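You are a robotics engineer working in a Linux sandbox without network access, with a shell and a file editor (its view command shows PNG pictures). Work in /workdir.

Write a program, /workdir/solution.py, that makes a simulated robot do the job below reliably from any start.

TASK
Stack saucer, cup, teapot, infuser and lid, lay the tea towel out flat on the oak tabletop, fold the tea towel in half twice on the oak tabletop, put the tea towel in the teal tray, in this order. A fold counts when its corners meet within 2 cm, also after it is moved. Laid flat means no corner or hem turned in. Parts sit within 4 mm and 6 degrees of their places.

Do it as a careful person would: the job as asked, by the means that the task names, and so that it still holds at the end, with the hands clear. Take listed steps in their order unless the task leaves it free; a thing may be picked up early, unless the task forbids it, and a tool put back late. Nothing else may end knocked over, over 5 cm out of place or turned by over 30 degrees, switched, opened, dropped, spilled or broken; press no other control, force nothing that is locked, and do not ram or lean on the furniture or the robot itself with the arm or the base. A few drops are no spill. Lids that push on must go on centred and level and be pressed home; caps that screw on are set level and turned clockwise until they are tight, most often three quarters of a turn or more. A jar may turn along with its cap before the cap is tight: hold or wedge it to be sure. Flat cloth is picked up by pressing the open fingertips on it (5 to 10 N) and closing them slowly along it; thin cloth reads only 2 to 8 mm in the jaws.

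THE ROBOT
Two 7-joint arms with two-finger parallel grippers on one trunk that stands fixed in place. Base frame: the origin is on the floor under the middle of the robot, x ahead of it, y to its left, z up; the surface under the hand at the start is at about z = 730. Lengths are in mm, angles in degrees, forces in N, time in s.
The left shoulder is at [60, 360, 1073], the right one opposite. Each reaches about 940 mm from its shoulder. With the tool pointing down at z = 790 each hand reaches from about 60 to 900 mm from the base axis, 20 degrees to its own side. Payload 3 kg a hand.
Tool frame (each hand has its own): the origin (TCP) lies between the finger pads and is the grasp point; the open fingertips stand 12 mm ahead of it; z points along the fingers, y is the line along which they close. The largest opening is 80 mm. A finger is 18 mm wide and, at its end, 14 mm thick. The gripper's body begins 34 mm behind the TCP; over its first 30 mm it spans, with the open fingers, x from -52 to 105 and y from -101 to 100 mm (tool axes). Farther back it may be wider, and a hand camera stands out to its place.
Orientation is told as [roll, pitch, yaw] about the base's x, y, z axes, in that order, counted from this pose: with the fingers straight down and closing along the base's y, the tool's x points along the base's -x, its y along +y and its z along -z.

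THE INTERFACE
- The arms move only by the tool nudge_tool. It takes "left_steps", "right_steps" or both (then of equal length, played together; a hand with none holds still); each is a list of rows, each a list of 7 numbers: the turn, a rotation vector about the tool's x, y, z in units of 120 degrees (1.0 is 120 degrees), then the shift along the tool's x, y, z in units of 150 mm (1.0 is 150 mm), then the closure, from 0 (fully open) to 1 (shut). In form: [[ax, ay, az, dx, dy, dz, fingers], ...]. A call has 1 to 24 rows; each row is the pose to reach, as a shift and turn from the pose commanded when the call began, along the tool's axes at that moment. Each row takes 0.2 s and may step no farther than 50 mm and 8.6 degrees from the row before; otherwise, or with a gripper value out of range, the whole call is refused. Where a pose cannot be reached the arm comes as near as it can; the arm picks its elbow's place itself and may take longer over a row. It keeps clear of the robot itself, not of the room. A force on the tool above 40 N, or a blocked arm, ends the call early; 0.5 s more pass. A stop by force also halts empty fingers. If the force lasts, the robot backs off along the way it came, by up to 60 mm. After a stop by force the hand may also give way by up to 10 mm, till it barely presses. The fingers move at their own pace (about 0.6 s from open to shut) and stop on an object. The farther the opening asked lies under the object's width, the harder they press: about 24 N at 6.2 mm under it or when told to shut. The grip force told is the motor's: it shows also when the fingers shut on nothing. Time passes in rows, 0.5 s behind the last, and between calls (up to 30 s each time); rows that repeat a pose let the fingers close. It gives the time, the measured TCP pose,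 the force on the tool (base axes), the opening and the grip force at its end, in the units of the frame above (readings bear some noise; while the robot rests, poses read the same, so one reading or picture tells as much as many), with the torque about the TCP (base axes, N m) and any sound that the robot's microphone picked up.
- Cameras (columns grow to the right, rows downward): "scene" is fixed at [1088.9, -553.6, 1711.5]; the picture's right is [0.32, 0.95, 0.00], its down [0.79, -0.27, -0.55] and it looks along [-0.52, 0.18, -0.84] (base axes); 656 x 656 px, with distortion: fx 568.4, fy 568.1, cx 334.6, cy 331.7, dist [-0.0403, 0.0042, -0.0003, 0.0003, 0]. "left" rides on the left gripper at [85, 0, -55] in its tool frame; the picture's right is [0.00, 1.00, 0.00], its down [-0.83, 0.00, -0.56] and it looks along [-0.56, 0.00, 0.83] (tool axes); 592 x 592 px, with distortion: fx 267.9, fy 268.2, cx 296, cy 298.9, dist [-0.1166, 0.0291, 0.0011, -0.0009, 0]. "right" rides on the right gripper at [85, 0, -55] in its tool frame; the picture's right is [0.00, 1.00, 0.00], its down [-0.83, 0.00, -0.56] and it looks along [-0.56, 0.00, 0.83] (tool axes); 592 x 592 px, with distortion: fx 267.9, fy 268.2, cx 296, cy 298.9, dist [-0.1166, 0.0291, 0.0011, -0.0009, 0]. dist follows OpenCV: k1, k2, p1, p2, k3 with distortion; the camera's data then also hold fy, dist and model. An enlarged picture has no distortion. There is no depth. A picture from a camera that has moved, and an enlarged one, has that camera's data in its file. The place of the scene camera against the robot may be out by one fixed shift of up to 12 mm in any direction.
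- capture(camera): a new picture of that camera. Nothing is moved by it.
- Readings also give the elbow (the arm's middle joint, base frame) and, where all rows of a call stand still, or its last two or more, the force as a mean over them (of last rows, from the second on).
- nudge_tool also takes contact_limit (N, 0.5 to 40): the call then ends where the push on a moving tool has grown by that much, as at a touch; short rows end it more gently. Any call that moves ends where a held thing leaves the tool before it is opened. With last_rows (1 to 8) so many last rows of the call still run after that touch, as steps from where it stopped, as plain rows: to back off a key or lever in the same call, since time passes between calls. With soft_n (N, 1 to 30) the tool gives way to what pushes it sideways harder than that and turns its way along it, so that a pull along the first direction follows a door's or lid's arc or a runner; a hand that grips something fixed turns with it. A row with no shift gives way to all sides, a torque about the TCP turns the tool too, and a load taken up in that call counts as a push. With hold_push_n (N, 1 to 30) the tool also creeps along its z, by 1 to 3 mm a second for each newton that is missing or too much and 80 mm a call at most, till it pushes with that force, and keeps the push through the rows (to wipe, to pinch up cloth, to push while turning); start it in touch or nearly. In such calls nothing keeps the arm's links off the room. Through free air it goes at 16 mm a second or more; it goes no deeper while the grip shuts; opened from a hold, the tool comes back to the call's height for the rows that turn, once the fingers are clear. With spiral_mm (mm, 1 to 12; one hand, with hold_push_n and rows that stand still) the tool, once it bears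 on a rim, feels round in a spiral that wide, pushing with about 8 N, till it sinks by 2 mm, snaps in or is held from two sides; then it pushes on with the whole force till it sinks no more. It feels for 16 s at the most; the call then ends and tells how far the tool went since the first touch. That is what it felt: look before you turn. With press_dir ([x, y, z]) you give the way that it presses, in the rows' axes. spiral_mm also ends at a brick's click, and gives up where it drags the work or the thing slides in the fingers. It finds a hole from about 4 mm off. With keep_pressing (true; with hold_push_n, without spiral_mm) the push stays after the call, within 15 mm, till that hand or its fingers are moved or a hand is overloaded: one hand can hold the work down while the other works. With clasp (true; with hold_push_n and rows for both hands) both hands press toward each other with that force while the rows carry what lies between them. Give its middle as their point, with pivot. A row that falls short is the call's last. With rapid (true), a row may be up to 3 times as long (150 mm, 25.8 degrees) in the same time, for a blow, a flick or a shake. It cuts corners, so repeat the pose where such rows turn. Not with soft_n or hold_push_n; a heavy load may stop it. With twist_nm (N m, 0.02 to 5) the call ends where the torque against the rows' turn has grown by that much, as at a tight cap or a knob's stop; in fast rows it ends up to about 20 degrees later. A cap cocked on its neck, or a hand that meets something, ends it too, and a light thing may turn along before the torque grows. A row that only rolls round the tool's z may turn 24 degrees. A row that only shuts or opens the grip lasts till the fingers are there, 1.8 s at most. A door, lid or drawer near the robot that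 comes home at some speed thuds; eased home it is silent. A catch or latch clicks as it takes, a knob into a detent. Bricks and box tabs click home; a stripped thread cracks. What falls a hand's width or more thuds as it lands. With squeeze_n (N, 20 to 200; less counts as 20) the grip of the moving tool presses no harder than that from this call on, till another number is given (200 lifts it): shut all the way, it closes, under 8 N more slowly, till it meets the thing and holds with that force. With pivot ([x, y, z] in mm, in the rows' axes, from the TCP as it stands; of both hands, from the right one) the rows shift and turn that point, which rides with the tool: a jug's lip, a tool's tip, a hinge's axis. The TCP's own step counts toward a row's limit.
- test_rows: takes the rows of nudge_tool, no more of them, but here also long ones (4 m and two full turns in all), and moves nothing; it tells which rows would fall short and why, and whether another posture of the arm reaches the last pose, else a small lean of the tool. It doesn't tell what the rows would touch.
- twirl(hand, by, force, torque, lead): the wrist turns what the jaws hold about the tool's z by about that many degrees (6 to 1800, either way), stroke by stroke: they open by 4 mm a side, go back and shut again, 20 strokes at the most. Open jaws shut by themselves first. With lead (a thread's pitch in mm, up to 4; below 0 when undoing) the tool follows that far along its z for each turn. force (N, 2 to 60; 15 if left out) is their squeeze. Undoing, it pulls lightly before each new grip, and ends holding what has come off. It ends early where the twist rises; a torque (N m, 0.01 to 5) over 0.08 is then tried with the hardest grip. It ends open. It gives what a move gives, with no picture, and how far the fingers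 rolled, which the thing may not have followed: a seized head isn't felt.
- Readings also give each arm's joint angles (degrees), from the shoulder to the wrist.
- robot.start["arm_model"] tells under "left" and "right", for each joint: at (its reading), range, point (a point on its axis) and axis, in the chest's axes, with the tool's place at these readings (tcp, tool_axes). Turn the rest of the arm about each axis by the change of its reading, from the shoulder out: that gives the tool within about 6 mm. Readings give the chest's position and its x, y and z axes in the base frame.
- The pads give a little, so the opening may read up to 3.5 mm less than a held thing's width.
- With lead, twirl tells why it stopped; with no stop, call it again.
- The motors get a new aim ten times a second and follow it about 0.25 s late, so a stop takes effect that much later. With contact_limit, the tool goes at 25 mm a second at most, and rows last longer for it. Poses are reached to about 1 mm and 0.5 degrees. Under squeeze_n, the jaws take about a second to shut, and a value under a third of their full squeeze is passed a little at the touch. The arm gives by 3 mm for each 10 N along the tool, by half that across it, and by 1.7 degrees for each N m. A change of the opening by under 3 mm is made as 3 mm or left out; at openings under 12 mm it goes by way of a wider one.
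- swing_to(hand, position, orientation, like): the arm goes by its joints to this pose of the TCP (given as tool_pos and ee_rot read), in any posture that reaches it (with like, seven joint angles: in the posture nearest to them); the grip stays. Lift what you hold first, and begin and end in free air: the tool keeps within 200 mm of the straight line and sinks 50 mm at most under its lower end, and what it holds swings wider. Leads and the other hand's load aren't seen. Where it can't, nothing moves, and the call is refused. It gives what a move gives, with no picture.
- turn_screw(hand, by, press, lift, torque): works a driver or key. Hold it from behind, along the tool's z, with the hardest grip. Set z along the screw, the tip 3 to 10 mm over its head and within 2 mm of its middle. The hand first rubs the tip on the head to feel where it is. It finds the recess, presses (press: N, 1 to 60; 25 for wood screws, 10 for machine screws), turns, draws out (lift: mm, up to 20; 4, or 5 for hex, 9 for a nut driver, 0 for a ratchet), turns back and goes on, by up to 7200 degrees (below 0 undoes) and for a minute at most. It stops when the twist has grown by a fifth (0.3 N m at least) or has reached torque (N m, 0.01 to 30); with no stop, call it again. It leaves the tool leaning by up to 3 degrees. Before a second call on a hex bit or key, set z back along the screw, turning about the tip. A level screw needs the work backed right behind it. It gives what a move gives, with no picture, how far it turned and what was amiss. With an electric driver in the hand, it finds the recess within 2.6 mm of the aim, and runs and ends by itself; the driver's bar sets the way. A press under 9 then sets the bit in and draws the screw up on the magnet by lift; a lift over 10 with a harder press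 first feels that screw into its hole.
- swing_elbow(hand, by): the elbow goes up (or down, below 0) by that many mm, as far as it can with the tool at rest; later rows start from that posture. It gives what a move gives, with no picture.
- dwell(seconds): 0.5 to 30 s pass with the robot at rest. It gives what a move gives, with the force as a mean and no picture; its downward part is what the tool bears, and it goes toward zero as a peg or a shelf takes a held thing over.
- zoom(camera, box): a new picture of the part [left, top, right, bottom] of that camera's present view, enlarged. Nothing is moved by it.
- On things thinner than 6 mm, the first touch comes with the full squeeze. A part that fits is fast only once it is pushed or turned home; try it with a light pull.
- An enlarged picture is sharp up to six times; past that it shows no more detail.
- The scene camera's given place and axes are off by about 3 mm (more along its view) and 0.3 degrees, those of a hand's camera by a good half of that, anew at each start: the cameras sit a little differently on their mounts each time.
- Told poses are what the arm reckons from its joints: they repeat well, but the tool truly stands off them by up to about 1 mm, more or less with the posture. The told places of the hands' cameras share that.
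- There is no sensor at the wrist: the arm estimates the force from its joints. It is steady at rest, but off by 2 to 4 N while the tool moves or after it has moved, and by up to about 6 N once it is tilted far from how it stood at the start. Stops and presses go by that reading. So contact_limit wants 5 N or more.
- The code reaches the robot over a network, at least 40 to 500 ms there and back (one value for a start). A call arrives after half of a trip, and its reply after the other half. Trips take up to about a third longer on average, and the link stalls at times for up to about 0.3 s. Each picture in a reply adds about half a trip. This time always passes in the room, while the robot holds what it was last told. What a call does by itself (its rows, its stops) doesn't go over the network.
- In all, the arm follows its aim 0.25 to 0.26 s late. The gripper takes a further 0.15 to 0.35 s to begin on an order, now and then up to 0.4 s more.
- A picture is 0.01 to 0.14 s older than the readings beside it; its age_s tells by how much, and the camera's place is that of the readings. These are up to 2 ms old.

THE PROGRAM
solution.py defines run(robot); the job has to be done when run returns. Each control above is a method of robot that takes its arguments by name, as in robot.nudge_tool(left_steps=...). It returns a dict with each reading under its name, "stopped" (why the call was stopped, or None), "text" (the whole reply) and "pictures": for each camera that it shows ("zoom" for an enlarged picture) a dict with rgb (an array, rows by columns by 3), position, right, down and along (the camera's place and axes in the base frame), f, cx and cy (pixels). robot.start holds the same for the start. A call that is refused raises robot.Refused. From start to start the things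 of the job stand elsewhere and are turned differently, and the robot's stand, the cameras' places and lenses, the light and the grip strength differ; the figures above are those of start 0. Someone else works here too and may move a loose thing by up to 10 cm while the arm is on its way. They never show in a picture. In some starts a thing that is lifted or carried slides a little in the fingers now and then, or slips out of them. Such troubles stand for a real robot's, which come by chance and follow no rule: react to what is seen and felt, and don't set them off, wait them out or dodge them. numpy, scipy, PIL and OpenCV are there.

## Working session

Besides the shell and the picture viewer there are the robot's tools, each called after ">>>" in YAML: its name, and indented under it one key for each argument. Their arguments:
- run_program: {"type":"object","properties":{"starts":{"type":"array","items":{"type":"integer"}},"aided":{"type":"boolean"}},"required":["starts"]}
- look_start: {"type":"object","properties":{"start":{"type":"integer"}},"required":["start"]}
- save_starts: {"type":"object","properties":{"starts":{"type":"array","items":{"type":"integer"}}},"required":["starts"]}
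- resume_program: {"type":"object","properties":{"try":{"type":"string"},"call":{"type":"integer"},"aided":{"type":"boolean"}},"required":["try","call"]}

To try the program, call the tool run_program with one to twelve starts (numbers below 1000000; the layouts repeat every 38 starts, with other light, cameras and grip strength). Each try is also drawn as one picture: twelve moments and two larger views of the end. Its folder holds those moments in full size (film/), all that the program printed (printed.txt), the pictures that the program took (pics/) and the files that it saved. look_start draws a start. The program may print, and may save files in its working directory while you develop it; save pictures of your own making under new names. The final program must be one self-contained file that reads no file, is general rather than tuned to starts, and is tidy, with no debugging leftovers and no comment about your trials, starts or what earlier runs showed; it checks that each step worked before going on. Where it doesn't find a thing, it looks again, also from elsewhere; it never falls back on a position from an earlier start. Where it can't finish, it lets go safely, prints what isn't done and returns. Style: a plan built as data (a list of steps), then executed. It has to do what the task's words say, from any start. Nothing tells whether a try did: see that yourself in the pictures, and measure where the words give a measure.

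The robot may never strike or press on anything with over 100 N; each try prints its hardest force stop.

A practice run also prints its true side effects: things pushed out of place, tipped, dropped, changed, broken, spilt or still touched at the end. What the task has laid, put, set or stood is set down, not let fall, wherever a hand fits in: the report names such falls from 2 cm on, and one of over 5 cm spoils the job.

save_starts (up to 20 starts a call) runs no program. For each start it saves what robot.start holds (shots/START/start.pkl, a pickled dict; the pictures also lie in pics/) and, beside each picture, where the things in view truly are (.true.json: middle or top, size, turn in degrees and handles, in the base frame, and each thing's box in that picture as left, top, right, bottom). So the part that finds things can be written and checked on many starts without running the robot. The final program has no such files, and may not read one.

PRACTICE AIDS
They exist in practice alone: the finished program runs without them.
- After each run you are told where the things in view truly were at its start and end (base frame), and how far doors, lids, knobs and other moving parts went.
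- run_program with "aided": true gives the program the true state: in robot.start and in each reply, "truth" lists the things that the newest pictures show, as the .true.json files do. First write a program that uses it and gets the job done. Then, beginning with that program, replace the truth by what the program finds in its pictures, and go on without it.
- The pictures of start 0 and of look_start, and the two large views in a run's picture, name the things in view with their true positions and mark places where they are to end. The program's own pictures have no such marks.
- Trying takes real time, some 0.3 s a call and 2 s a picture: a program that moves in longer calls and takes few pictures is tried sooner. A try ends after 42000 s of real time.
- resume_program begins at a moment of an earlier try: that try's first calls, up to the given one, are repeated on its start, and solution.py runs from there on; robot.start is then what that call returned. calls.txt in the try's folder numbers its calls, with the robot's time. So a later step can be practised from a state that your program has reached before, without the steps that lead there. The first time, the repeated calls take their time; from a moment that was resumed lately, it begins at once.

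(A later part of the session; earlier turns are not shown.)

```bash
cd /workdir; cat dev/fold.py dev/main.py dev/hooks.py dev/dev_main.py
```

```text
# ---------------------------------------------------------------- folding

INSET = 21.0
SCOOP_IN = 18.0
TAUT = 3.0
INTO_TRAY = ((160.0, 120.0), (85.0, 125.0), (18.0, 100.0), (-33.0, 55.0), (-28.0, 28.0))
PACKET = TOWEL / 2
HEADINGS = np.arange(-180.0, 180.0, 15.0)


def fold_path(low, brush):
    """The crease's way down, as distances from its end and heights. The hems first brush the table, then trail."""
    return ((low + brush + 30.0, low + 30.0), (low + brush + 10.0, low + 7.0), (low + 10.0, low - 12.0),
            (0.45 * low, 0.6 * low), (0.0, 27.0), (-45.0, 35.0))


def off_free_table(job, points, margin):
    """A cost for cloth that lies at these points, near a tray or the table's edge."""
    return lacking(np.minimum(clear_of_trays(job, points), -job.table.outside(TABLE_HALF, points)), margin, 3.0)


def piece_cost(job, middles, angles, size):
    """The same for whole rectangles of this size, with their first side along the headings."""
    return np.max([off_free_table(job, middles + bearing(angles) * u * size[0] + bearing(angles + 90.0) * v * size[1], 16.0)
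                   for u, v in product((-0.5, 0.0, 0.5), repeat=2)], 0)


def creasing_cost(job, middles, angles, length):
    """How badly the hands, back to back, could pinch the ends of lines of this length."""
    costs = []
    for line in (angles, angles + 180.0):
        half, places = bearing(line) * (length / 2 - INSET), at_height(middles, TABLE_Z + 22.0)
        costs.append(stage_cost(job, {"left": (places - half, line), "right": (places + half, line + 180.0)}, 300.0))
    return np.minimum(*costs)


def move_folded(job, frame, goal):
    """Slides the folded towel by its middle from one frame to another, and looks at it there."""
    turned = wrap(goal.angle - frame.angle)
    slide(job, [(0.0, frame.centre, frame.angle + yaw) for yaw in (0.0, 90.0)], goal.centre - frame.centre, turned)
    job.towel, job.crease = goal.centre, job.crease + turned
    job.outline = see_towel(job, closely=True); miss(job, 'slid')


def check_fold(job, wanted):
    """Checks that the towel's outline is the rectangle that a fold of this size gives."""
    frame, size = job.outline.box(job.crease)
    corners, deepest = job.outline.dents(frame, size)
    note('fold', job.table.local(job.towel), job.table.local(frame.centre), frame.angle - job.table.angle, size, corners, deepest, job.outline.area / wanted.prod(), 'towel'); miss(job, 'fold'); study(job)
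    if np.any(np.abs(size - wanted) > (10.0, 15.0)) or max(corners.max(), deepest) > 12.5:
        raise Failed("the towel's edges do not meet")


def line_options(job, ends, gap):
    """Costs and poses for pinching both ends of a line, at best with the hands back to back."""
    angle, options = heading(ends[1] - ends[0]), []
    for first in HANDS:
        for cost, poses in press_pairs(job, {first: [(0.0, ends[0], angle)], other(first): [(0.0, ends[1], angle)]}, gap):
            facing = sum(np.dot(axes[:, 0], np.mean(ends, 0) - p) > 0.0 for p, axes in poses.values())
            options.append((cost + 15.0 * facing, poses))
    return options


def bring_within_reach(job, frame, size):
    """Slides the towel to where both hands can pinch its middle line, the frame's u, if they can't do so well here."""
    def pinching(there):
        ends = there.at(np.array([-1.0, 1.0]) * (size[0] / 2 - INSET), 0.0)
        return min((cost for cost, _ in line_options(job, ends, 60.0)), default=IMPOSSIBLE)

    middles, angles = job.table.grid(220.0, 140.0, 20.0)[:, :, None], frame.angle + np.arange(-90.0, 91.0, 15.0)
    moving = 60.0 + piece_cost(job, middles, angles, size) + norm(middles - frame.centre) / 10.0 + np.abs(angles - frame.angle) / 5.0
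    best, goal = pinching(frame), None
    here = best
    for flat in np.argsort(moving + creasing_cost(job, middles, angles, size[0]), axis=None)[RANKS[:10]]:
        i, j, k = np.unravel_index(flat, moving.shape)
        there = Frame(middles[i, j, 0], angles[k])
        if moving[i, j, k] < best:
            best, goal = min((best, goal), (moving[i, j, k] + pinching(there), there), key=lambda option: option[0])
    note('within', here, best)
    if goal:
        move_folded(job, frame, goal)


def pinch_middle_line(job, angle, grip, layers):
    """Pinches the towel with both hands near the ends of the middle line that runs about along this heading.

    A pleat that has not drawn in the ends of every layer is smoothed out and made again with a harder push.
    """
    for push in grip.push + np.array([0.0, 5.0, 8.0]):
        frame, size = job.outline.box(angle)
        reach = size[0] / 2 - INSET
        ends = [frame.at(u, job.outline.edges_across(frame, u * 0.8).mean()) for u in (-reach, reach)]
        note('ends', [job.table.local(e) for e in ends], 'towel')
        poses = reachable(job, line_options(job, ends, grip.gap), grip.gap)
        gripped = pinch(job, poses, replace(grip, push=push))
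        width = gathered_width(job, frame, size) if layers > 1 else 0.0
        note('width', width, size[1])
        if gripped and width < size[1] - 20.0:
            return
        miss(job, 'thin')
        release(job, HANDS, grip.narrow)
        press(job, poses, grip.narrow, push, grip.gap + 6.0)
        release(job, HANDS, grip.gap + 6.0)
        job.outline = see_towel(job, closely=True); miss(job, 'smoothed')
    raise Failed("the towel's middle line was not gripped")


def fold_lays(job, hang, path, outlook):
    """The ways to lay down the towel that hangs from the hands, with costs; outlook gives those for the next step."""
    aim = job.rig.aim
    line = aim["right"][0] - aim["left"][0]
    span = norm(line)
    grid = np.meshgrid(np.arange(-260.0, 201.0, 20.0), np.arange(-160.0, 141.0, 20.0), HEADINGS, (1.0, -1.0))
    u, v, angle, side = (x.ravel() for x in grid)
    grips = [yaw_of(aim[hand][1]) - heading(line) for hand in HANDS]
    lays = Lays(*job.table.at(u, v).T[:2], job.table.angle + angle, side, *grips)
    turned = np.abs(wrap(lays.angle - heading(line)))
    costs = turned / 6.0 + norm(lays.at(0.0, path[0][0]) - at_height(aim["left"][0] + line / 2, TABLE_Z)) / 25.0
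    costs += piece_cost(job, lays.at(0.0, (path[1][0] - 10.0) / 2), lays.angle, (span + 2 * INSET, path[1][0] + 10.0))
    best = np.flatnonzero((costs < 90.0) & (turned < 125.0))
    lays = lays[best]
    stages = lays.stages(span, path)
    costs = costs[best] + sum(stage_cost(job, stages[i], upright) for i, upright in ((0, 50.0), (2, 50.0), (4, 150.0), (5, 10.0))) / 2
    for hand in HANDS:
        roll = wrist_roll(hand, *stages[0][hand]) - wrist_roll(hand, aim[hand][0], yaw_of(aim[hand][1]))
        costs += IMPOSSIBLE * (np.abs(roll) > 170.0)
    return lays, costs + outlook(lays.at(0.0, hang / 2 - 16.0), lays.onward())


def lay_fold(job, hang, path, pull, outlook):
    """Lifts the pinched line, pulling it taut by so much, till both halves hang together, and lays them down."""
    line = job.rig.aim["right"][0] - job.rig.aim["left"][0]
    span = norm(line) + pull
    lays, costs = fold_lays(job, hang, path, outlook)
    lift = {hand: (p + unit(line) * side * pull / 2, yaw)
            for side, (hand, (p, yaw)) in zip((-1, 1), raised(job, HANDS, path[0][1] + 5.0).items())}
    lay = lays[choose(job, "lay the fold down", costs, lambda index: legs_through(
        job, [lift] + lays[index].stages(span, path)))]
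    convey(job, [lift], step=30.0); miss(job, 'hang', lay.onward())
    convey(job, lay.stages(span, path)[:3], 28.0); miss(job, 'brush', lay.onward())
    convey(job, lay.stages(span, path)[3:5], 28.0); miss(job, 'down', lay.onward())
    release(job, HANDS, 24.0, lay.stages(span, path)[5:])
    job.towel, job.crease = lay.at(0.0, hang / 2 - 16.0), float(lay.onward())
    job.outline = see_towel(job, closely=True)


def fold_across(job):
    """Folds the flat towel so that its short edges meet."""
    pinch_middle_line(job, job.table.angle + 90.0, ONE_LAYER, 1)
    lay_fold(job, PACKET[0], fold_path(194.0, 55.0), 0.0, lambda middles, creases: np.minimum(creasing_cost(job, middles, creases, PACKET[0]), 80.0))
    check_fold(job, TOWEL / (2, 1) + 4.0)


def tray_frame(job):
    """The teal tray's frame, with v pointing to the free part of the table."""
    return Frame(job.tray.centre, job.table.angle + wrap(job.tray.angle - job.table.angle, 180.0))


def boarding_cost(job, middles, creases):
    """How far packets lie from the place beside the tray, with the crease toward it, from which they go in."""
    tray = tray_frame(job)
    return np.minimum(np.abs(wrap(creases - tray.angle + 90.0)) / 2.0, 25.0) + norm(middles - tray.at(0.0, 220.0)) / 15.0


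def fold_again(job):
    """Folds the towel at right angles to its first crease."""
    bring_within_reach(job, *job.outline.box(job.crease))
    pinch_middle_line(job, job.crease, TWO_LAYERS, 2); miss(job, 'pinch2')
    lay_fold(job, PACKET[1], fold_path(120.0, 85.0), TAUT, partial(boarding_cost, job))
    check_fold(job, PACKET[::-1] + 4.0)


def board_tray(job, tray):
    """Takes the packet by its last crease and draws it over the rim into the tray. Tells whether it was gripped."""
    frame, size = job.outline.box(job.crease)
    if abs(wrap(frame.angle - tray.angle + 90.0)) > 20.0 or abs(tray.local(frame.centre)[0]) > 50.0:
        move_folded(job, frame, Frame(tray.at(0.0, 225.0), tray.angle - 90.0))
        frame, size = job.outline.box(job.crease)
    grip = frame.at(size[0] / 2 - SCOOP_IN, 0.0)
    options = [option for hand in HANDS for option in press_poses(job, hand, [(0.0, grip, frame.angle + 90.0)], SCOOP.gap)]

    def stages_of(poses):
        (hand, (p, axes)), = poses.items()
        yaw = yaw_of(axes) + tray.angle - 90.0 - frame.angle
        return [{hand: (p + UP * 25.0, yaw_of(axes))}] + [{hand: (tray.at(0.0, v, h), yaw)} for v, h in INTO_TRAY]

    poses = reachable(job, [(cost + sum(stage_cost(job, x) for x in stages_of(poses)[1:4]), poses) for cost, poses in options], SCOOP.gap)
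    gripped = pinch(job, poses, SCOOP)
    miss(job, 'scoop')
    if gripped:
        convey(job, stages_of(poses)[:3], step=20.0); miss(job, 'rim'); convey(job, stages_of(poses)[3:], step=20.0); miss(job, 'in')
        job.towel = tray.centre
    release(job, list(poses), 26.0)
    return gripped


def put_away(job):
    """Puts the packet in the tray and checks that it lies there as it was folded."""
    see_tray(job)
    tray = tray_frame(job)
    for _ in range(3):
        if board_tray(job, tray):
            break
        job.outline = see_towel(job, closely=True)
        check_fold(job, PACKET[::-1] + 4.0)
    else:
        raise Failed("the packet was not gripped")
    job.outline = see_towel(job)
    note('tray', tray.local(job.outline.rim).min(0), tray.local(job.outline.rim).max(0), 'towel'); miss(job, 'tray'); study(job)
    if tray.outside(TRAY_HALF, job.outline.rim).max() > 3.0 or job.outline.area < 0.85 * PACKET.prod():
        raise Failed("the towel does not lie inside the tray")


# ---------------------------------------------------------------- the plan

@dataclass
class Step:
    """What is to be done, by which action, how often it may be tried, and how many steps to go back if it fails."""
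    what: str
    action: object
    tries: int
    back: int = 0


PLAN = [
    Step("find the table and the things on it", survey, 2),
    Step("stand the cup on the saucer", partial(stack, part=CUP, base=SAUCER), 4),
    Step("stand the teapot on the cup", partial(stack, part=TEAPOT, base=CUP), 4),
    Step("put the infuser in the teapot", partial(stack, part=INFUSER, base=TEAPOT), 4),
    Step("put the lid on the infuser", partial(stack, part=LID, base=INFUSER), 4),
    Step("find where the teal tray leaves room", see_tray, 1),
    Step("lay the tea towel out flat", lay_flat, 16),
    Step("fold the tea towel in half", fold_across, 5, back=1),
    Step("fold the tea towel in half again", fold_again, 4, back=2),
    Step("put the tea towel in the teal tray", put_away, 3, back=3),
]


def leave(job):
    """Sets down whatever the hands still hold and takes them clear."""
    for action in (set_down_cloth, lambda job: job.park("left"), lambda job: job.park("right")):
        try:
            action(job)
        except (Failed, job.rig.robot.Refused) as failure:
            print("While leaving:", failure)


def run(robot):
    job, index, tries = Job(robot), 0, [0] * len(PLAN)
    begin(job)
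    while index < len(PLAN) and tries[index] < PLAN[index].tries and go_on(job, PLAN[index]):
        step = PLAN[index]
        tries[index] += 1
        try:
            step.action(job)
            index += 1
        except (Failed, robot.Refused) as failure:
            note('FAILED', step.what, failure, job.rig.reading['time_s'])
            job.failures.append(str(failure))
            if isinstance(failure, Lost):
                break
            index -= step.back
    leave(job)
    for step in PLAN[index:]:
        print("Not done:", step.what)

WALL = time.time()
CAP = [80, 95]
def begin(job): JOB.append(job)
def go_on(job, step):
    note('STEP', step.what, job.rig.reading['time_s'], int(time.time() - WALL))
    return time.time() - WALL < CAP[step.action is not lay_flat] * 60
def study(job): pass

_run = run
def run(robot):
    try: _run(robot)
    except Exception:
        import traceback; log(traceback.format_exc())
```

```bash
cd /workdir; cat dev/stack.py; cat dev/dbg.py; cat /tmp/nt.sh /tmp/tl.sh
```

```text
# ---------------------------------------------------------------- stacking

HOVER = 95.0


def sight_part(job, hand, part, guess, likeness):
    """The part's placing from where the hand is, or None if nothing so much like it is near the guess."""
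    view = job.rig.zoom(hand, guess.at(part.height * 0.7), part.radius + 28.0)
    placing, match = fit_part(view, part, guess, 10.0)
    marks = mark_match([view], [surfaces(view)], part, placing.foot, placing.axis, on_ground=False)
    note('sight', part, placing, match, marks)
    if match < 0.33 or marks < likeness or placing.tilt() > 25.0:
        return None
    if part.limbs:
        placing.handle += wrap(handle_heading([view], part, placing) - placing.handle,
                               180.0 if part is TEAPOT else 360.0)
    return placing


def measure(job, hand, part, last=None):
    """The mean of two looks at a part from opposite sides, or None if it isn't near where it was."""
    guess = job.placings[part]
    job.hover(guess.at(part.height), HOVER, [hand], last)
    if hand not in job.rig.cast:
        job.capture(hand)
    first = sight_part(job, hand, part, guess, 0.58)
    if first is None:
        return None
    job.turn_half_round(hand)
    guess = Placing(first.at(part.height) - guess.axis * part.height, guess.axis, first.handle)
    second = sight_part(job, hand, part, guess, 0.25)
    if second is None or norm((first.at(part.height) - second.at(part.height))[:2]) > 12.0:
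        return None
    placing = Placing((first.foot + second.foot) / 2, unit(first.axis + second.axis), (first.handle + second.handle) / 2)
    note('measure', part, placing)
    return placing


def find_again(job, part):
    """Searches round a part's last place, then over the whole table."""
    places = [job.placings[part].foot] + [job.table.at(u, v) for u, v in ((-60, 260), (-60, 0), (100, 200), (-60, -260))]
    taken = [(neighbour, placing.foot) for neighbour, placing in job.placings.items() if neighbour is not part]
    views = []
    for place in places:
        views.append(job.look(at_height(place, TABLE_Z), 330.0))
        found = search_parts(views, [part], job.table, taken)
        if found:
            job.placings[part] = found[part]
            if part.limbs:
                found[part].handle = handle_heading(views, part, found[part])
            return
    raise Failed("the %s was not found" % part.name)


def floor_under(job, p):
    """The height of the tabletop or of the tea tray's floor at a point."""
    on_tray = np.all(np.abs(job.tea_tray.local(p)[:2]) < TEA_TRAY_HALF)
    return TABLE_Z + TRAY_FLOOR * on_tray


def inspect(job, hand, part, last=None):
    """Measures a part from close by, following it if it has been moved. Heights are taken from what it stands on."""
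    for _ in range(3):
        placing = measure(job, hand, part, last)
        if placing:
            middle, base = placing.at(part.height * 0.8), job.under.get(part)
            floor = job.placings[base].foot[2] + base.seat if base else floor_under(job, middle)
            if placing.tilt() < 2.5:
                placing.foot, placing.axis = middle - UP * part.height * 0.8, UP
            if abs(placing.foot[2] - floor) < 8.0:
                placing.foot[2] = floor + 0.6 * part.radius * norm(placing.axis[:2])
            job.placings[part] = placing
            return placing
        find_again(job, part)
    raise Failed("the %s could not be measured" % part.name)


def grasp_pose(part, placing, yaw, side, lean):
    """The tool's pose on a part; side tells on which side of the tool the part's axis lies."""
    radius, height, inward = part.grip
    across = bearing(yaw + 90.0) * side
    axes = turn(np.cross(across, UP), inward) @ tool_axes(yaw, lean)
    return placing.foot + tipped(placing.axis) @ (UP * height - across * radius), tipped(placing.axis) @ axes


def seat_of(job, base):
    """The placing that the next part has when it sits on the base."""
    placing = job.placings[base]
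    return Placing(placing.at(base.height * 0.8) + UP * (base.seat - base.height * 0.8), UP, placing.handle)


def plan_transfer(job, part, seat, spins, hands=HANDS):
    """Chooses hand, grasp and one of the turns for taking a part to a placing."""
    source = job.placings[part]
    posts, end_posts = job.posts(skip=[part]), job.posts(skip=PARTS[:PARTS.index(part) + 1])
    grasps = [(yaw, 1.0) for yaw in np.arange(0.0, 360.0, 15.0)]
    if part is CUP:
        grasps = [(source.handle + way - 90.0 * side, side) for way in (0.0, 90.0, -90.0) for side in (1.0, -1.0)]
    options = []
    for hand, (yaw, side), lean in product(hands, grasps, (0.0, 10.0, -10.0, 20.0, -20.0, -30.0)):
        p, axes = grasp_pose(part, source, yaw, side, lean)
        cost = job.pose_cost(hand, p, axes, part.jaws[0], posts) + strain(hand, at_height(p, seat.foot[2] + 90.0), axes)
        cost += abs(lean) * (3.0 if part is TEAPOT else 1.0) + job.turn_cost(hand, p, axes)
        cost += norm(job.rig.aim[hand][0] - p) / 50.0
        for spin in spins if cost < IMPOSSIBLE else ():
            q, final = grasp_pose(part, seat, yaw + spin, side, lean)
            roll = abs(wrist_roll(hand, q, yaw + spin) - wrist_roll(hand, p, yaw))
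            total = cost + job.pose_cost(hand, q, final, part.jaws[0], end_posts) + roll / 20.0
            options.append((total + strain(hand, q + UP * 70.0, final), hand, yaw, side, lean, spin))
    if not options or min(options)[0] >= IMPOSSIBLE:
        raise Failed("no hand can take the %s to its place" % part.name)
    note('plan', part, min(options))
    return min(options)[1:]


def holds(rig, hand, part):
    return abs(rig.width(hand) - part.jaws[1]) < 3.5


def let_go(job, hand, gap, rise=70.0):
    rig = job.rig
    p, axes = rig.aim[hand]
    rig.move(hand, (None, None, gap))
    rig.move(hand, (p + UP * 30.0,), (p + UP * rise,), step=30.0)


def pick(job, hand, part, p, axes):
    """Closes the hand on a part at a pose. Gives how far the tool stands from that pose, in its own axes."""
    rig, gap, wanted = job.rig, part.jaws[0], p
    job.park(other(hand))
    above = p + job.placings[part].axis * 20.0
    job.go({hand: (above + UP * 30.0, axes, gap)})
    clear = rig.move(hand, (above,), (), step=15.0, contact_limit=8.0)
    if clear and part is TEAPOT:
        rig.move(hand, (p - UP * 7.0,), step=8.0, contact_limit=5.0)
        wanted = p = at_height(p, rig.pose(hand)[0][2] + 2.0)
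    if clear and rig.move(hand, (p,), step=8.0, contact_limit=8.0):
        rig.move(hand, (None, None, 0.0))
    if not holds(rig, hand, part):
        let_go(job, hand, gap)
        raise Failed("the %s was not gripped" % part.name)
    return axes.T @ (rig.pose(hand)[0] - wanted) * [1.0, 0.0, 1.0]


def carry(job, hand, part, p, axes):
    """Takes the held part to a pose of the tool, no higher than needed."""
    rig = job.rig
    here, now = rig.aim[hand]
    posts = job.posts(skip=[part])
    track = np.linspace(here, p, 12)[:, None, :2]
    near = np.linalg.norm(track - posts[:, :2], axis=-1).min(0) < posts[:, 2] + part.grip[0] + 90.0
    z = max(p[2], here[2] + 25.0, posts[near, 3].max(initial=0.0) + part.grip[1] + 15.0)
    across = rig.route(hand, (at_height(here, z), now), (at_height(p, z), axes))
    rig.move(hand, (here + UP * 12.0,), (at_height(here, z),), *across, (p,), (), step=28.0, swing=6.0)
    if not holds(rig, hand, part):
        job.under.pop(part, None)
        job.placings[part] = Placing(at_height(rig.pose(hand)[0], TABLE_Z), UP)
        let_go(job, hand, part.jaws[0])
        find_again(job, part)
        raise Failed("the %s slipped out of the fingers" % part.name)


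def lower(job, hand, p, axes, beyond):
    """Lowers the held part until it bears on something. Gives the height left to the pose, or None without a touch."""
    rig = job.rig
    rig.move(hand, (at_height(p, rig.aim[hand][0][2]), axes), ())
    if rig.move(hand, (p - UP * beyond,), step=5.0, contact_limit=6.0):
        return None
    return rig.pose(hand)[0][2] - p[2]


def put_down(job, hand, part, spot, p, axes):
    """Stands the held part on a free spot, for which the tool has this pose."""
    carry(job, hand, part, p + UP * 25.0, axes)
    lower(job, hand, p, axes, 10.0)
    job.under.pop(part, None)
    job.placings[part] = spot
    let_go(job, hand, part.jaws[0])


def take_off(job, part):
    """Takes a part off the stack and back to where it came from."""
    spot = job.homes[part]
    spins = [wrap(spot.handle - job.placings[part].handle)] if part.limbs else (-45.0, 0.0, 45.0)
    hand, yaw, side, lean, spin = plan_transfer(job, part, spot, spins)
    pick(job, hand, part, *grasp_pose(part, job.placings[part], yaw, side, lean))
    put_down(job, hand, part, spot, *grasp_pose(part, spot, yaw + spin, side, lean))


def plan_stacking(job, part, base, hands=HANDS):
    """Chooses hand, grasp and turn for putting a part on its base. Handles end up along the table's depth."""
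    handle, spins = job.placings[part].handle, np.arange(-90.0, 91.0, 45.0)
    if part.limbs:
        spins = [wrap(job.table.angle + way - handle) for way in (0.0, 180.0)]
    if part is TEAPOT:
        spins = [wrap(job.placings[base].handle - handle)]
    return plan_transfer(job, part, seat_of(job, base), spins, hands)


def sits(placing, part, seat, sank_home):
    """Whether a part is on its seat. One that sank home and stands level may have taken its base along a little."""
    off = placing.at(part.height * 0.8) - seat.at(part.height * 0.8)
    note('seated', part, off, placing.tilt())
    shifted_together = sank_home and placing.tilt() < 2.5 and norm(off[:2]) < 14.0
    return placing.tilt() < 3.2 and abs(off[2]) < 6.0 and (norm(off[:2]) < 3.0 or shifted_together)


def stack(job, part, base):
    """Puts a part on its base and checks how it sits."""
    if part in job.under:
        take_off(job, part)
    hand = plan_stacking(job, part, base)[0]
    inspect(job, hand, base)
    source = inspect(job, hand, part, plan_stacking(job, part, base, [hand])[1])
    hand, yaw, side, lean, spin = plan_stacking(job, part, base, [hand])
    grasp = grasp_pose(part, source, yaw, side, lean)
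    offset = pick(job, hand, part, *grasp)
    seat = seat_of(job, base)
    p, axes = grasp_pose(part, seat, yaw + spin, side, lean)
    p = p + axes @ offset
    carry(job, hand, part, p + UP * (base.height - base.seat + 12.0), axes)
    left = lower(job, hand, p, axes, 4.0)
    note('down', part, left, job.capture(hand))
    if left is None or left > 7.0:
        put_down(job, hand, part, source, *grasp)
        raise Failed("the %s did not go into the %s" % (part.name, base.name))
    job.homes[part], job.under[part] = source, base
    job.placings[part] = Placing(seat.foot.copy(), UP, source.handle + spin)
    let_go(job, hand, part.jaws[0])
    if not any(sits(inspect(job, hand, part), part, seat, left < 2.2) for _ in range(2)):
        raise Failed("the %s does not sit on the %s" % (part.name, base.name))


# ---- development only
import os, pickle, re, sys
START = int(re.search(r'start(\d+)', os.getcwd()).group(1)) if re.search(r'start(\d+)', os.getcwd()) else -1
LOG = open('log.txt', 'a', buffering=1) if START >= 0 else sys.stdout
TRUTH = {}
JOB = []
NCALL = [0]
def log(*a): print(*a, file=LOG)
def r1(v): return np.round(np.asarray(v, float), 1).tolist()
STD = ('time_s', 'left_', 'right_', 'chest', 'left joints', 'right joints')
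_call = Rig.call
def _logged(self, control, **kw):
    t = time.time()
    if not TRUTH:
        for th in self.robot.start.get('truth') or []: TRUTH[th['name']] = th
    rep = _call(self, control, **kw); NCALL[0] += 1
    for th in rep.get('truth') or []: TRUTH[th['name']] = th
    s = '#%d %s' % (NCALL[0], control)
    if control in ('nudge_tool', 'swing_to', 'dwell'):
        for h in HANDS:
            if h+'_steps' in kw or kw.get('hand') == h:
                s += ' %s[%d] %s %s F%s w%.1f/%.0f' % (h[0].upper(), len(kw.get(h+'_steps', [])), rep[h+'_tool_pos'], rep[h+'_ee_rot'], rep.get(h+'_mean force', rep[h+'_wrist_force']), rep[h+'_width'], rep[h+'_finger_force'])
        s += ' t=%s' % rep['time_s']
    else: s += ' %s' % kw.get('camera', '')
    if control == 'test_rows' and not any('would fall' in k for k in rep): return rep
    if control in ('capture', 'zoom'):
        pic = list(rep['pictures'].values())[0]
        os.makedirs('shots', exist_ok=True)
        cv2.imwrite('shots/%03d.png' % NCALL[0], np.asarray(pic['rgb'])[..., ::-1])
        pickle.dump(dict(pic={k: v for k, v in pic.items() if k != 'rgb'}, truth=dict(TRUTH), camera=kw['camera'], control=control,
                         cast=self.cast.get(kw['camera']), reading={k: v for k, v in self.reading.items() if k not in ('pictures', 'text', 'truth', 'arm_model')}), open('shots/%03d.pkl' % NCALL[0], 'wb'))
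    extra = [l for l in rep.get('text', '').split('\n') if l and not l.startswith(STD)] if control not in ('capture', 'zoom') else []
    log(s, 'real=%.0f' % (time.time()-t), ('STOP ' + str(rep['stopped'])) if rep.get('stopped') else '', *[e for e in extra if e != rep.get('stopped')])
    return rep
Rig.call = _logged
def truth(rig, name):
    if not TRUTH:
        for th in rig.robot.start.get('truth') or []: TRUTH[th['name']] = th
    return TRUTH[name]
def corners(rig, say=True):
    t = truth(rig, 'tea towel'); C = np.array(t['own_corners'])
    if say: log('   towel', C.astype(int).tolist(), t['lies_open'], t['top_z'], 'sides', [int(norm(C[i]-C[(i+1) % 4])) for i in range(4)])
    return C

NAMES = dict(saucer='blue-rimmed saucer', cup='wide teacup', teapot='little teapot', infuser='tea infuser', lid='teapot lid')
def fmt(a):
    if isinstance(a, Part):
        t = TRUTH.get(NAMES[a.name])
        if not t: return a.name
        c = np.array(t['centre'], float)-(14*bearing(t['yaw']) if a is CUP else 0)
        return '%s[true %s y%d t%d]' % (a.name, r1(c), t['yaw'], t['tilt'])
    if isinstance(a, Placing): return 'foot%s tilt%s h%.0f' % (r1(a.foot), r1(np.degrees(a.axis[:2])), a.handle)
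    if isinstance(a, Frame): return 'frame%s %.1f' % (r1(a.centre[:2]), a.angle)
    if isinstance(a, View): return ''
    if isinstance(a, Outline): return 'outline(%.0f%% sure %.2f)' % (a.area/TOWEL.prod()*100, a.sure.mean())
    if isinstance(a, str) and a == 'towel':
        t = TRUTH.get('tea towel')
        if not t or not JOB or not JOB[0].table: return a
        return 'TRUE%s %s' % (str([np.round(JOB[0].table.local(c)).astype(int).tolist() for c in t['own_corners']]).replace(' ', ''), t['lies_open'])
    if isinstance(a, str) and a == 'low' and 'tea towel' in TRUTH:
        C = np.array(TRUTH['tea towel']['own_corners']); i = np.argsort(C[:, 2]); return 'LOW%d%s next+%d' % (i[0], str(C[i[0]].astype(int).tolist()).replace(' ', ''), C[i[1], 2] - C[i[0], 2])
    if isinstance(a, str) and a == 'held' and 'tea towel' in TRUTH:
        C = np.array(TRUTH['tea towel']['own_corners']); rig = JOB[0].rig
        return ' '.join('%s:c%d@%d' % (h[0], np.argmin(norm(C - rig.pose(h)[0])), norm(C - rig.pose(h)[0]).min()) for h in HANDS) + ' sides' + str([int(norm(C[i] - C[(i + 1) % 4])) for i in range(4)]).replace(' ', '')
    if isinstance(a, (float, np.floating)): return '%.2f' % a
    if isinstance(a, np.ndarray): return str(r1(a))
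    if isinstance(a, (tuple, list)): return '(' + ' '.join(fmt(x) for x in a) + ')'
    return str(a)
def note(*a): log('   >', *[fmt(x) for x in a])
#!/bin/bash
# nt.sh RUN from to : notes only, with call numbers
awk -v a=$2 -v b=$3 '/^#/{n=substr($1,2)+0} n>=a && n<=b && /^   >/{print n $0}' /workdir/runs/$1/log.txt | grep -v -E "> (convey|look|gathered|TRUE|STEP|MISS (hang|brush|down)|level|sight|measure)" | sed -E 's/   > / /; s/, /,/g; s/lay the tea towel out flat//; s/\.[0-9]+([],) ])/\1/g' | cut -c1-${4:-200}
#!/bin/bash
# tl.sh RUN from to  : compact log lines between call numbers
awk -v a=$2 -v b=$3 '/^#/{n=substr($1,2)+0} n>=a && n<=b' /workdir/runs/$1/log.txt | sed -E 's/ real=[0-9]+//; s/stopped in row/row/; s/the force on the tool changed by as much as was asked.*/touch/; s/\(the readings are.*//; s/nudge_tool //; s/, /,/g; s/   > />/' | cut -c1-${4:-230}
```

```bash
cd /workdir; cat dev/mock.py; cat /tmp/cr.py; cat /tmp/ms.py
```

```text
# smoke test of solution.py on a kinematics-free mock robot: python dev/mock.py START [-v]
import sys, pickle, json, inspect as insp, numpy as np, cv2, time
from scipy.spatial.transform import Rotation
G={'__name__':'sol'}; exec(compile(open('/workdir/solution.py').read(),'solution.py','exec'),G)
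globals().update({k:G[k] for k in ('Frame','TOOL_DOWN','CAMERA_AT','CAMERA_AXES','UP','Placing','PARTS','bearing','norm','unit','at_height')})
N=int(sys.argv[1]); S=pickle.load(open('/workdir/shots/%d/start.pkl'%N,'rb')); T={}
for c in ('scene','left','right'):
    d=json.load(open('/workdir/shots/%d/pics/000_%s.true.json'%(N,c)))
    for t in (d if isinstance(d,list) else d['things']): T[t['name']]=t
t=T['oak tabletop']; TB=Frame(np.array(t.get('top',t.get('centre')),float),t['yaw']+90)
def rect(u,v,a,b): return TB.at(u+np.array([-a,a,a,-a])/2,v+np.array([-b,-b,b,b])/2)
class Mock:
    class Refused(Exception): pass
    def __init__(s):
        s.start=dict(S,truth=list(T.values())); s.r={k:v for k,v in S.items() if k not in('pictures','truth')}; s.t=0; s.state='heap'; s.rounds=0; s.calls=0
        s.pose={h:(np.array(S[h+'_tool_pos'],float),Rotation.from_euler('xyz',S[h+'_ee_rot'],degrees=True).as_matrix()@TOOL_DOWN) for h in('left','right')}
    def reply(s,stopped=None,**k):
        for h,(p,a) in s.pose.items(): s.r[h+'_tool_pos']=p.round(2).tolist(); s.r[h+'_ee_rot']=Rotation.from_matrix(a@TOOL_DOWN).as_euler('xyz',degrees=True).round(2).tolist()
        s.r['time_s']=round(s.t,1); s.calls+=1; return dict(s.r,stopped=stopped,text='',**k)
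    def frames(s): return {f.function:f.frame.f_locals for f in insp.stack(0)}
    def nudge_tool(s,**k):
        F=s.frames(); stopped=None
        for h in('left','right'):
            rows=k.get(h+'_steps')
            if not rows: continue
            R=np.array(rows); assert 1<=len(R)<=24 and R.shape[1]==7 and np.isfinite(R).all()
            assert norm(np.diff(np.vstack([np.zeros(3),R[:,3:6]*150]),axis=0)).max()<=(150.01 if k.get('rapid') else 50.01)
            q=Rotation.from_rotvec(np.vstack([np.zeros(3),R[:,:3]*120]),degrees=True); d=(q[:-1].inv()*q[1:]).as_rotvec(degrees=True)
            assert np.all((norm(d)<(25.8 if k.get('rapid') else 8.61))|((norm(d[:,:2])<1e-3)&(norm(d)<24))),d
            p,a=s.pose[h]; r=R[-1].copy()
            if 'stretch' in F: stopped='touch'; r[3:6]*=max(0,1-(30 if F['stretch']['longest']>400 else 60)/2/norm(r[3:6]*150))
            if 'lower' in F and 'contact_limit' in k: stopped='touch'; r[3:6]*=1-F['lower']['beyond']/norm(r[3:6]*150)
            p,a=p+a@r[3:6]*150,a@q[-1].as_matrix()
            if 'hold_push_n' in k: p=at_height(p,744.)
            s.pose[h]=(p,a); w=80*(1-r[6]); part=next((f['part'] for f in F.values() if isinstance(f.get('part'),G['Part'])),None)
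            s.r[h+'_width']=w if w>1 else part.jaws[1] if part and part.jaws else 2.0
            if 1<w<2: s.r[h+'_width']=4.3
            if 'lay_fold' in F: s.lay=(F['lay_fold'].get('lay'),F['lay_fold']['hang'])
        s.t+=0.2*len(R)+0.8
        if 'release' in F and F['release']['hands']: s.dropped=s.pose[F['release']['hands'][0]][0]
        if 'spread' in F and 'stretch' in F: s.rounds+=1
        for name in('spread','draw_onto_table','fold_across','fold_again','put_away'):
            if name in F and 'release' in F and 'move_folded' not in F: s.state=name
        return s.reply(stopped)
    def test_rows(s,**k):
        assert all(len(v)<=24 for v in k.values()); return {'text':''}
    def swing_to(s,**k): return s.reply()
    def dwell(s,**k): return s.reply()
    def towel(s):
        F=s.frames()
        if 'take_next_corner' in F:
            f=F['take_next_corner']; tip=at_height(f['place'],730); p=at_height(f['held'],730); w=np.cross(UP,unit(p-tip))*np.sign(np.cross(p-tip,TB.u)[2])*150
            return np.array([tip,p,tip+w])
        J=G['JOB'][0]
        if 'spread' in F: return rect(-120,G['lane'](J),330,270)
        if 'gathered_width' in F: return F['gathered_width']['frame'].at(np.array([-99,99,99,-99]),np.array([-120,-120,120,120]))
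        def fr(a,b): return Frame(J.towel,J.crease).at(np.array([-a,a,a,-a])/2,np.array([-b,-b,b,b])/2)
        if s.state=='draw_onto_table' and s.rounds==1: return np.array([TB.at(-276,-160),TB.at(60,-160),TB.at(116,-100),TB.at(116,110),TB.at(-276,110)])
        if s.state=='fold_across' or (s.state=='fold_again' and 'bring_within_reach' in F): return fr(199,275)
        if s.state=='fold_again': return fr(140,198)
        if s.state=='put_away': return G['tray_frame'](J).at(np.array([-99,99,99,-99]),np.array([-70,-70,70,70]))
        if s.state=='heap': return TB.at([-70,-105,-20,80,-10],[30,-75,-40,100,70])
        return rect(-120,G['lane'](J),340,270) if s.state=='spread' else rect(-80,G['lane'](J),397,273)
    def capture(s,camera,name=None):
        pic=dict(S['pictures'][camera])
        if camera!='scene':
            p,a=s.pose[camera]; ax=CAMERA_AXES@a.T; pic.update(position=p+a@CAMERA_AT,right=ax[0],down=ax[1],along=ax[2])
        n=pic['rgb'].shape[0]; px=np.stack(np.meshgrid(np.arange(n),np.arange(n)),-1).reshape(-1,1,2).astype(np.float32)
        xy=cv2.undistortPoints(px,np.array([[pic['f'],0,pic['cx']],[0,pic['fy'],pic['cy']],[0,0,1]]),np.array(pic['dist'],float))[:,0]
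        ray=np.c_[xy,np.ones(len(xy))]@np.array([pic['right'],pic['down'],pic['along']]); o=np.array(pic['position'])
        rgb=np.full((n*n,3),90,np.uint8)
        for poly,h,col in((rect(0,0,572,840),0,(185,144,98)),(rect(-71,278,350,240),14,(150,95,62)),(rect(-80,-300,250,182),35,(50,125,125)),(s.towel(),2,(190,200,70))):
            P=o+ray*((730+h-o[2])/np.minimum(ray[:,2:],-1e-3)); m=np.zeros((1500,1500),np.uint8)
            cv2.fillPoly(m,[((poly[:,:2]+[200,900])*16).astype(np.int32)],1,shift=4); ij=np.clip(np.round(P[:,:2]+[200,900]),0,1499).astype(int)
            rgb[m[ij[:,1],ij[:,0]]>0]=col
        F=s.frames()
        if 'take_lowest_corner' in F:
            top=s.pose[F['take_lowest_corner']['holder']][0]; L=400 if F['take_short_edge']['count']==0 else 450; tip=top+[40,-30,-L]
            V=G['View'](dict(pic,rgb=np.zeros((n,n,3),np.uint8))); m=np.full((n,n,3),90,np.uint8)
            for poly in ([tip,tip+[60,60,80],tip+[0,0,200],tip+[-60,-60,80]],): cv2.fillPoly(m,[V.project(np.array(poly)).astype(np.int32)],(190,200,70))
            rgb=m
        pic['rgb']=rgb.reshape(n,n,3); return s.reply(pictures={name or camera:pic})
    def zoom(s,camera,box): return s.capture(camera,'zoom')
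AT=[(-176,230),(-41,230),(47,307),(-106,353),(-193,353)]
G['search_parts']=lambda views,parts,table,taken=():{p:Placing(TB.at(*AT[PARTS.index(p)],4.),UP) for p in parts}
G['handle_heading']=lambda v,p,pl: pl.handle or TB.angle+90
G['fit_part']=lambda v,p,g,search=6.:(Placing(g.foot.copy(),g.axis,g.handle),0.7)
G['mark_match']=lambda *a,**k:0.9
G['study']=lambda job:None; G['START']=N; G['LIMIT']=900
if 'log' in G:
    cv2.imwrite=lambda *a:None; G['os'].makedirs=lambda *a,**k:None; G['open']=lambda *a:open('/dev/null','wb')
    G['log']=lambda *a: print(*[(str(x)[-700:] if 'Traceback' in str(x) else str(x))[:1500 if 'Traceback' in str(x) else 200] for x in a]) if '-v' in sys.argv or any(k in ' '.join(map(str,a)) for k in('FAILED','Traceback')) else None
m=Mock(); t=time.time(); G['run'](m); print(N,'state',m.state,'sim s',round(m.t),'calls',m.calls,'cpu %.0f'%(time.time()-t))
# crops round the towel from saved pictures: cr.py cols size RUN:N ...
import sys,pickle,cv2,numpy as np
cols,size=int(sys.argv[1]),int(sys.argv[2]); ims=[]
for a in sys.argv[3:]:
    run,n=a.split(':'); f='/workdir/runs/%s/shots/%03d'%(run,int(n)); im=cv2.imread(f+'.png'); d=pickle.load(open(f+'.pkl','rb'))
    if d['control']=='capture' and d['camera']!='scene':
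        x=im.astype(float); m=((np.log(x[...,1]+4)*2-np.log(x[...,0]+4)-np.log(x[...,2]+4))>0.7).astype(np.uint8)
        k,lab,st,_=cv2.connectedComponentsWithStats(m)
        if k>1:
            i=1+np.argmax(st[1:,4]); x0,y0,w,h=st[i,:4]; r=max(w,h)//2+14; cx,cy=x0+w//2,y0+h//2
            im=cv2.copyMakeBorder(im,400,400,400,400,0)[cy-r+400:cy+r+400,cx-r+400:cx+r+400]
    im=cv2.resize(im,(size,size),interpolation=cv2.INTER_CUBIC if im.shape[0]<size else cv2.INTER_AREA); cv2.putText(im,a[-9:],(4,16),0,0.5,(0,0,255),1); ims.append(im)
ims+=[np.zeros_like(ims[0])]*(-len(ims)%cols)
cv2.imwrite('/workdir/view/a.png',np.vstack([np.hstack(ims[i:i+cols]) for i in range(0,len(ims),cols)]))
# montage of the scene zooms taken at MISS notes: ms.py out size words runs...
import sys,re,cv2,numpy as np
out,size,words=sys.argv[1],int(sys.argv[2]),sys.argv[3].split(',')
rows=[]
for run in sys.argv[4:]:
    run,_,skip=run.partition(':'); skip=int(skip or 0)
    n=0; found=[]
    for l in open('/workdir/runs/%s/log.txt'%run):
        if l.startswith('#'): n=int(l.split()[0][1:])
        m=re.match(r'   > MISS (\w+)',l)
        if m and n>=skip and len(found)<len(words) and m[1]==words[len(found)]: found.append((n,m[1]))
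    ims=[]
    for n,w in found:
        im=cv2.resize(cv2.imread('/workdir/runs/%s/shots/%03d.png'%(run,n)),(size,size),interpolation=cv2.INTER_AREA)
        cv2.putText(im,'%s %d %s'%(run[-3:],n,w),(4,16),0,0.5,(0,0,255),1); ims.append(im)
    ims+=[np.zeros((size,size,3),np.uint8)]*(len(words)-len(ims)); rows.append(np.hstack(ims))
cv2.imwrite(out,np.vstack(rows))
```

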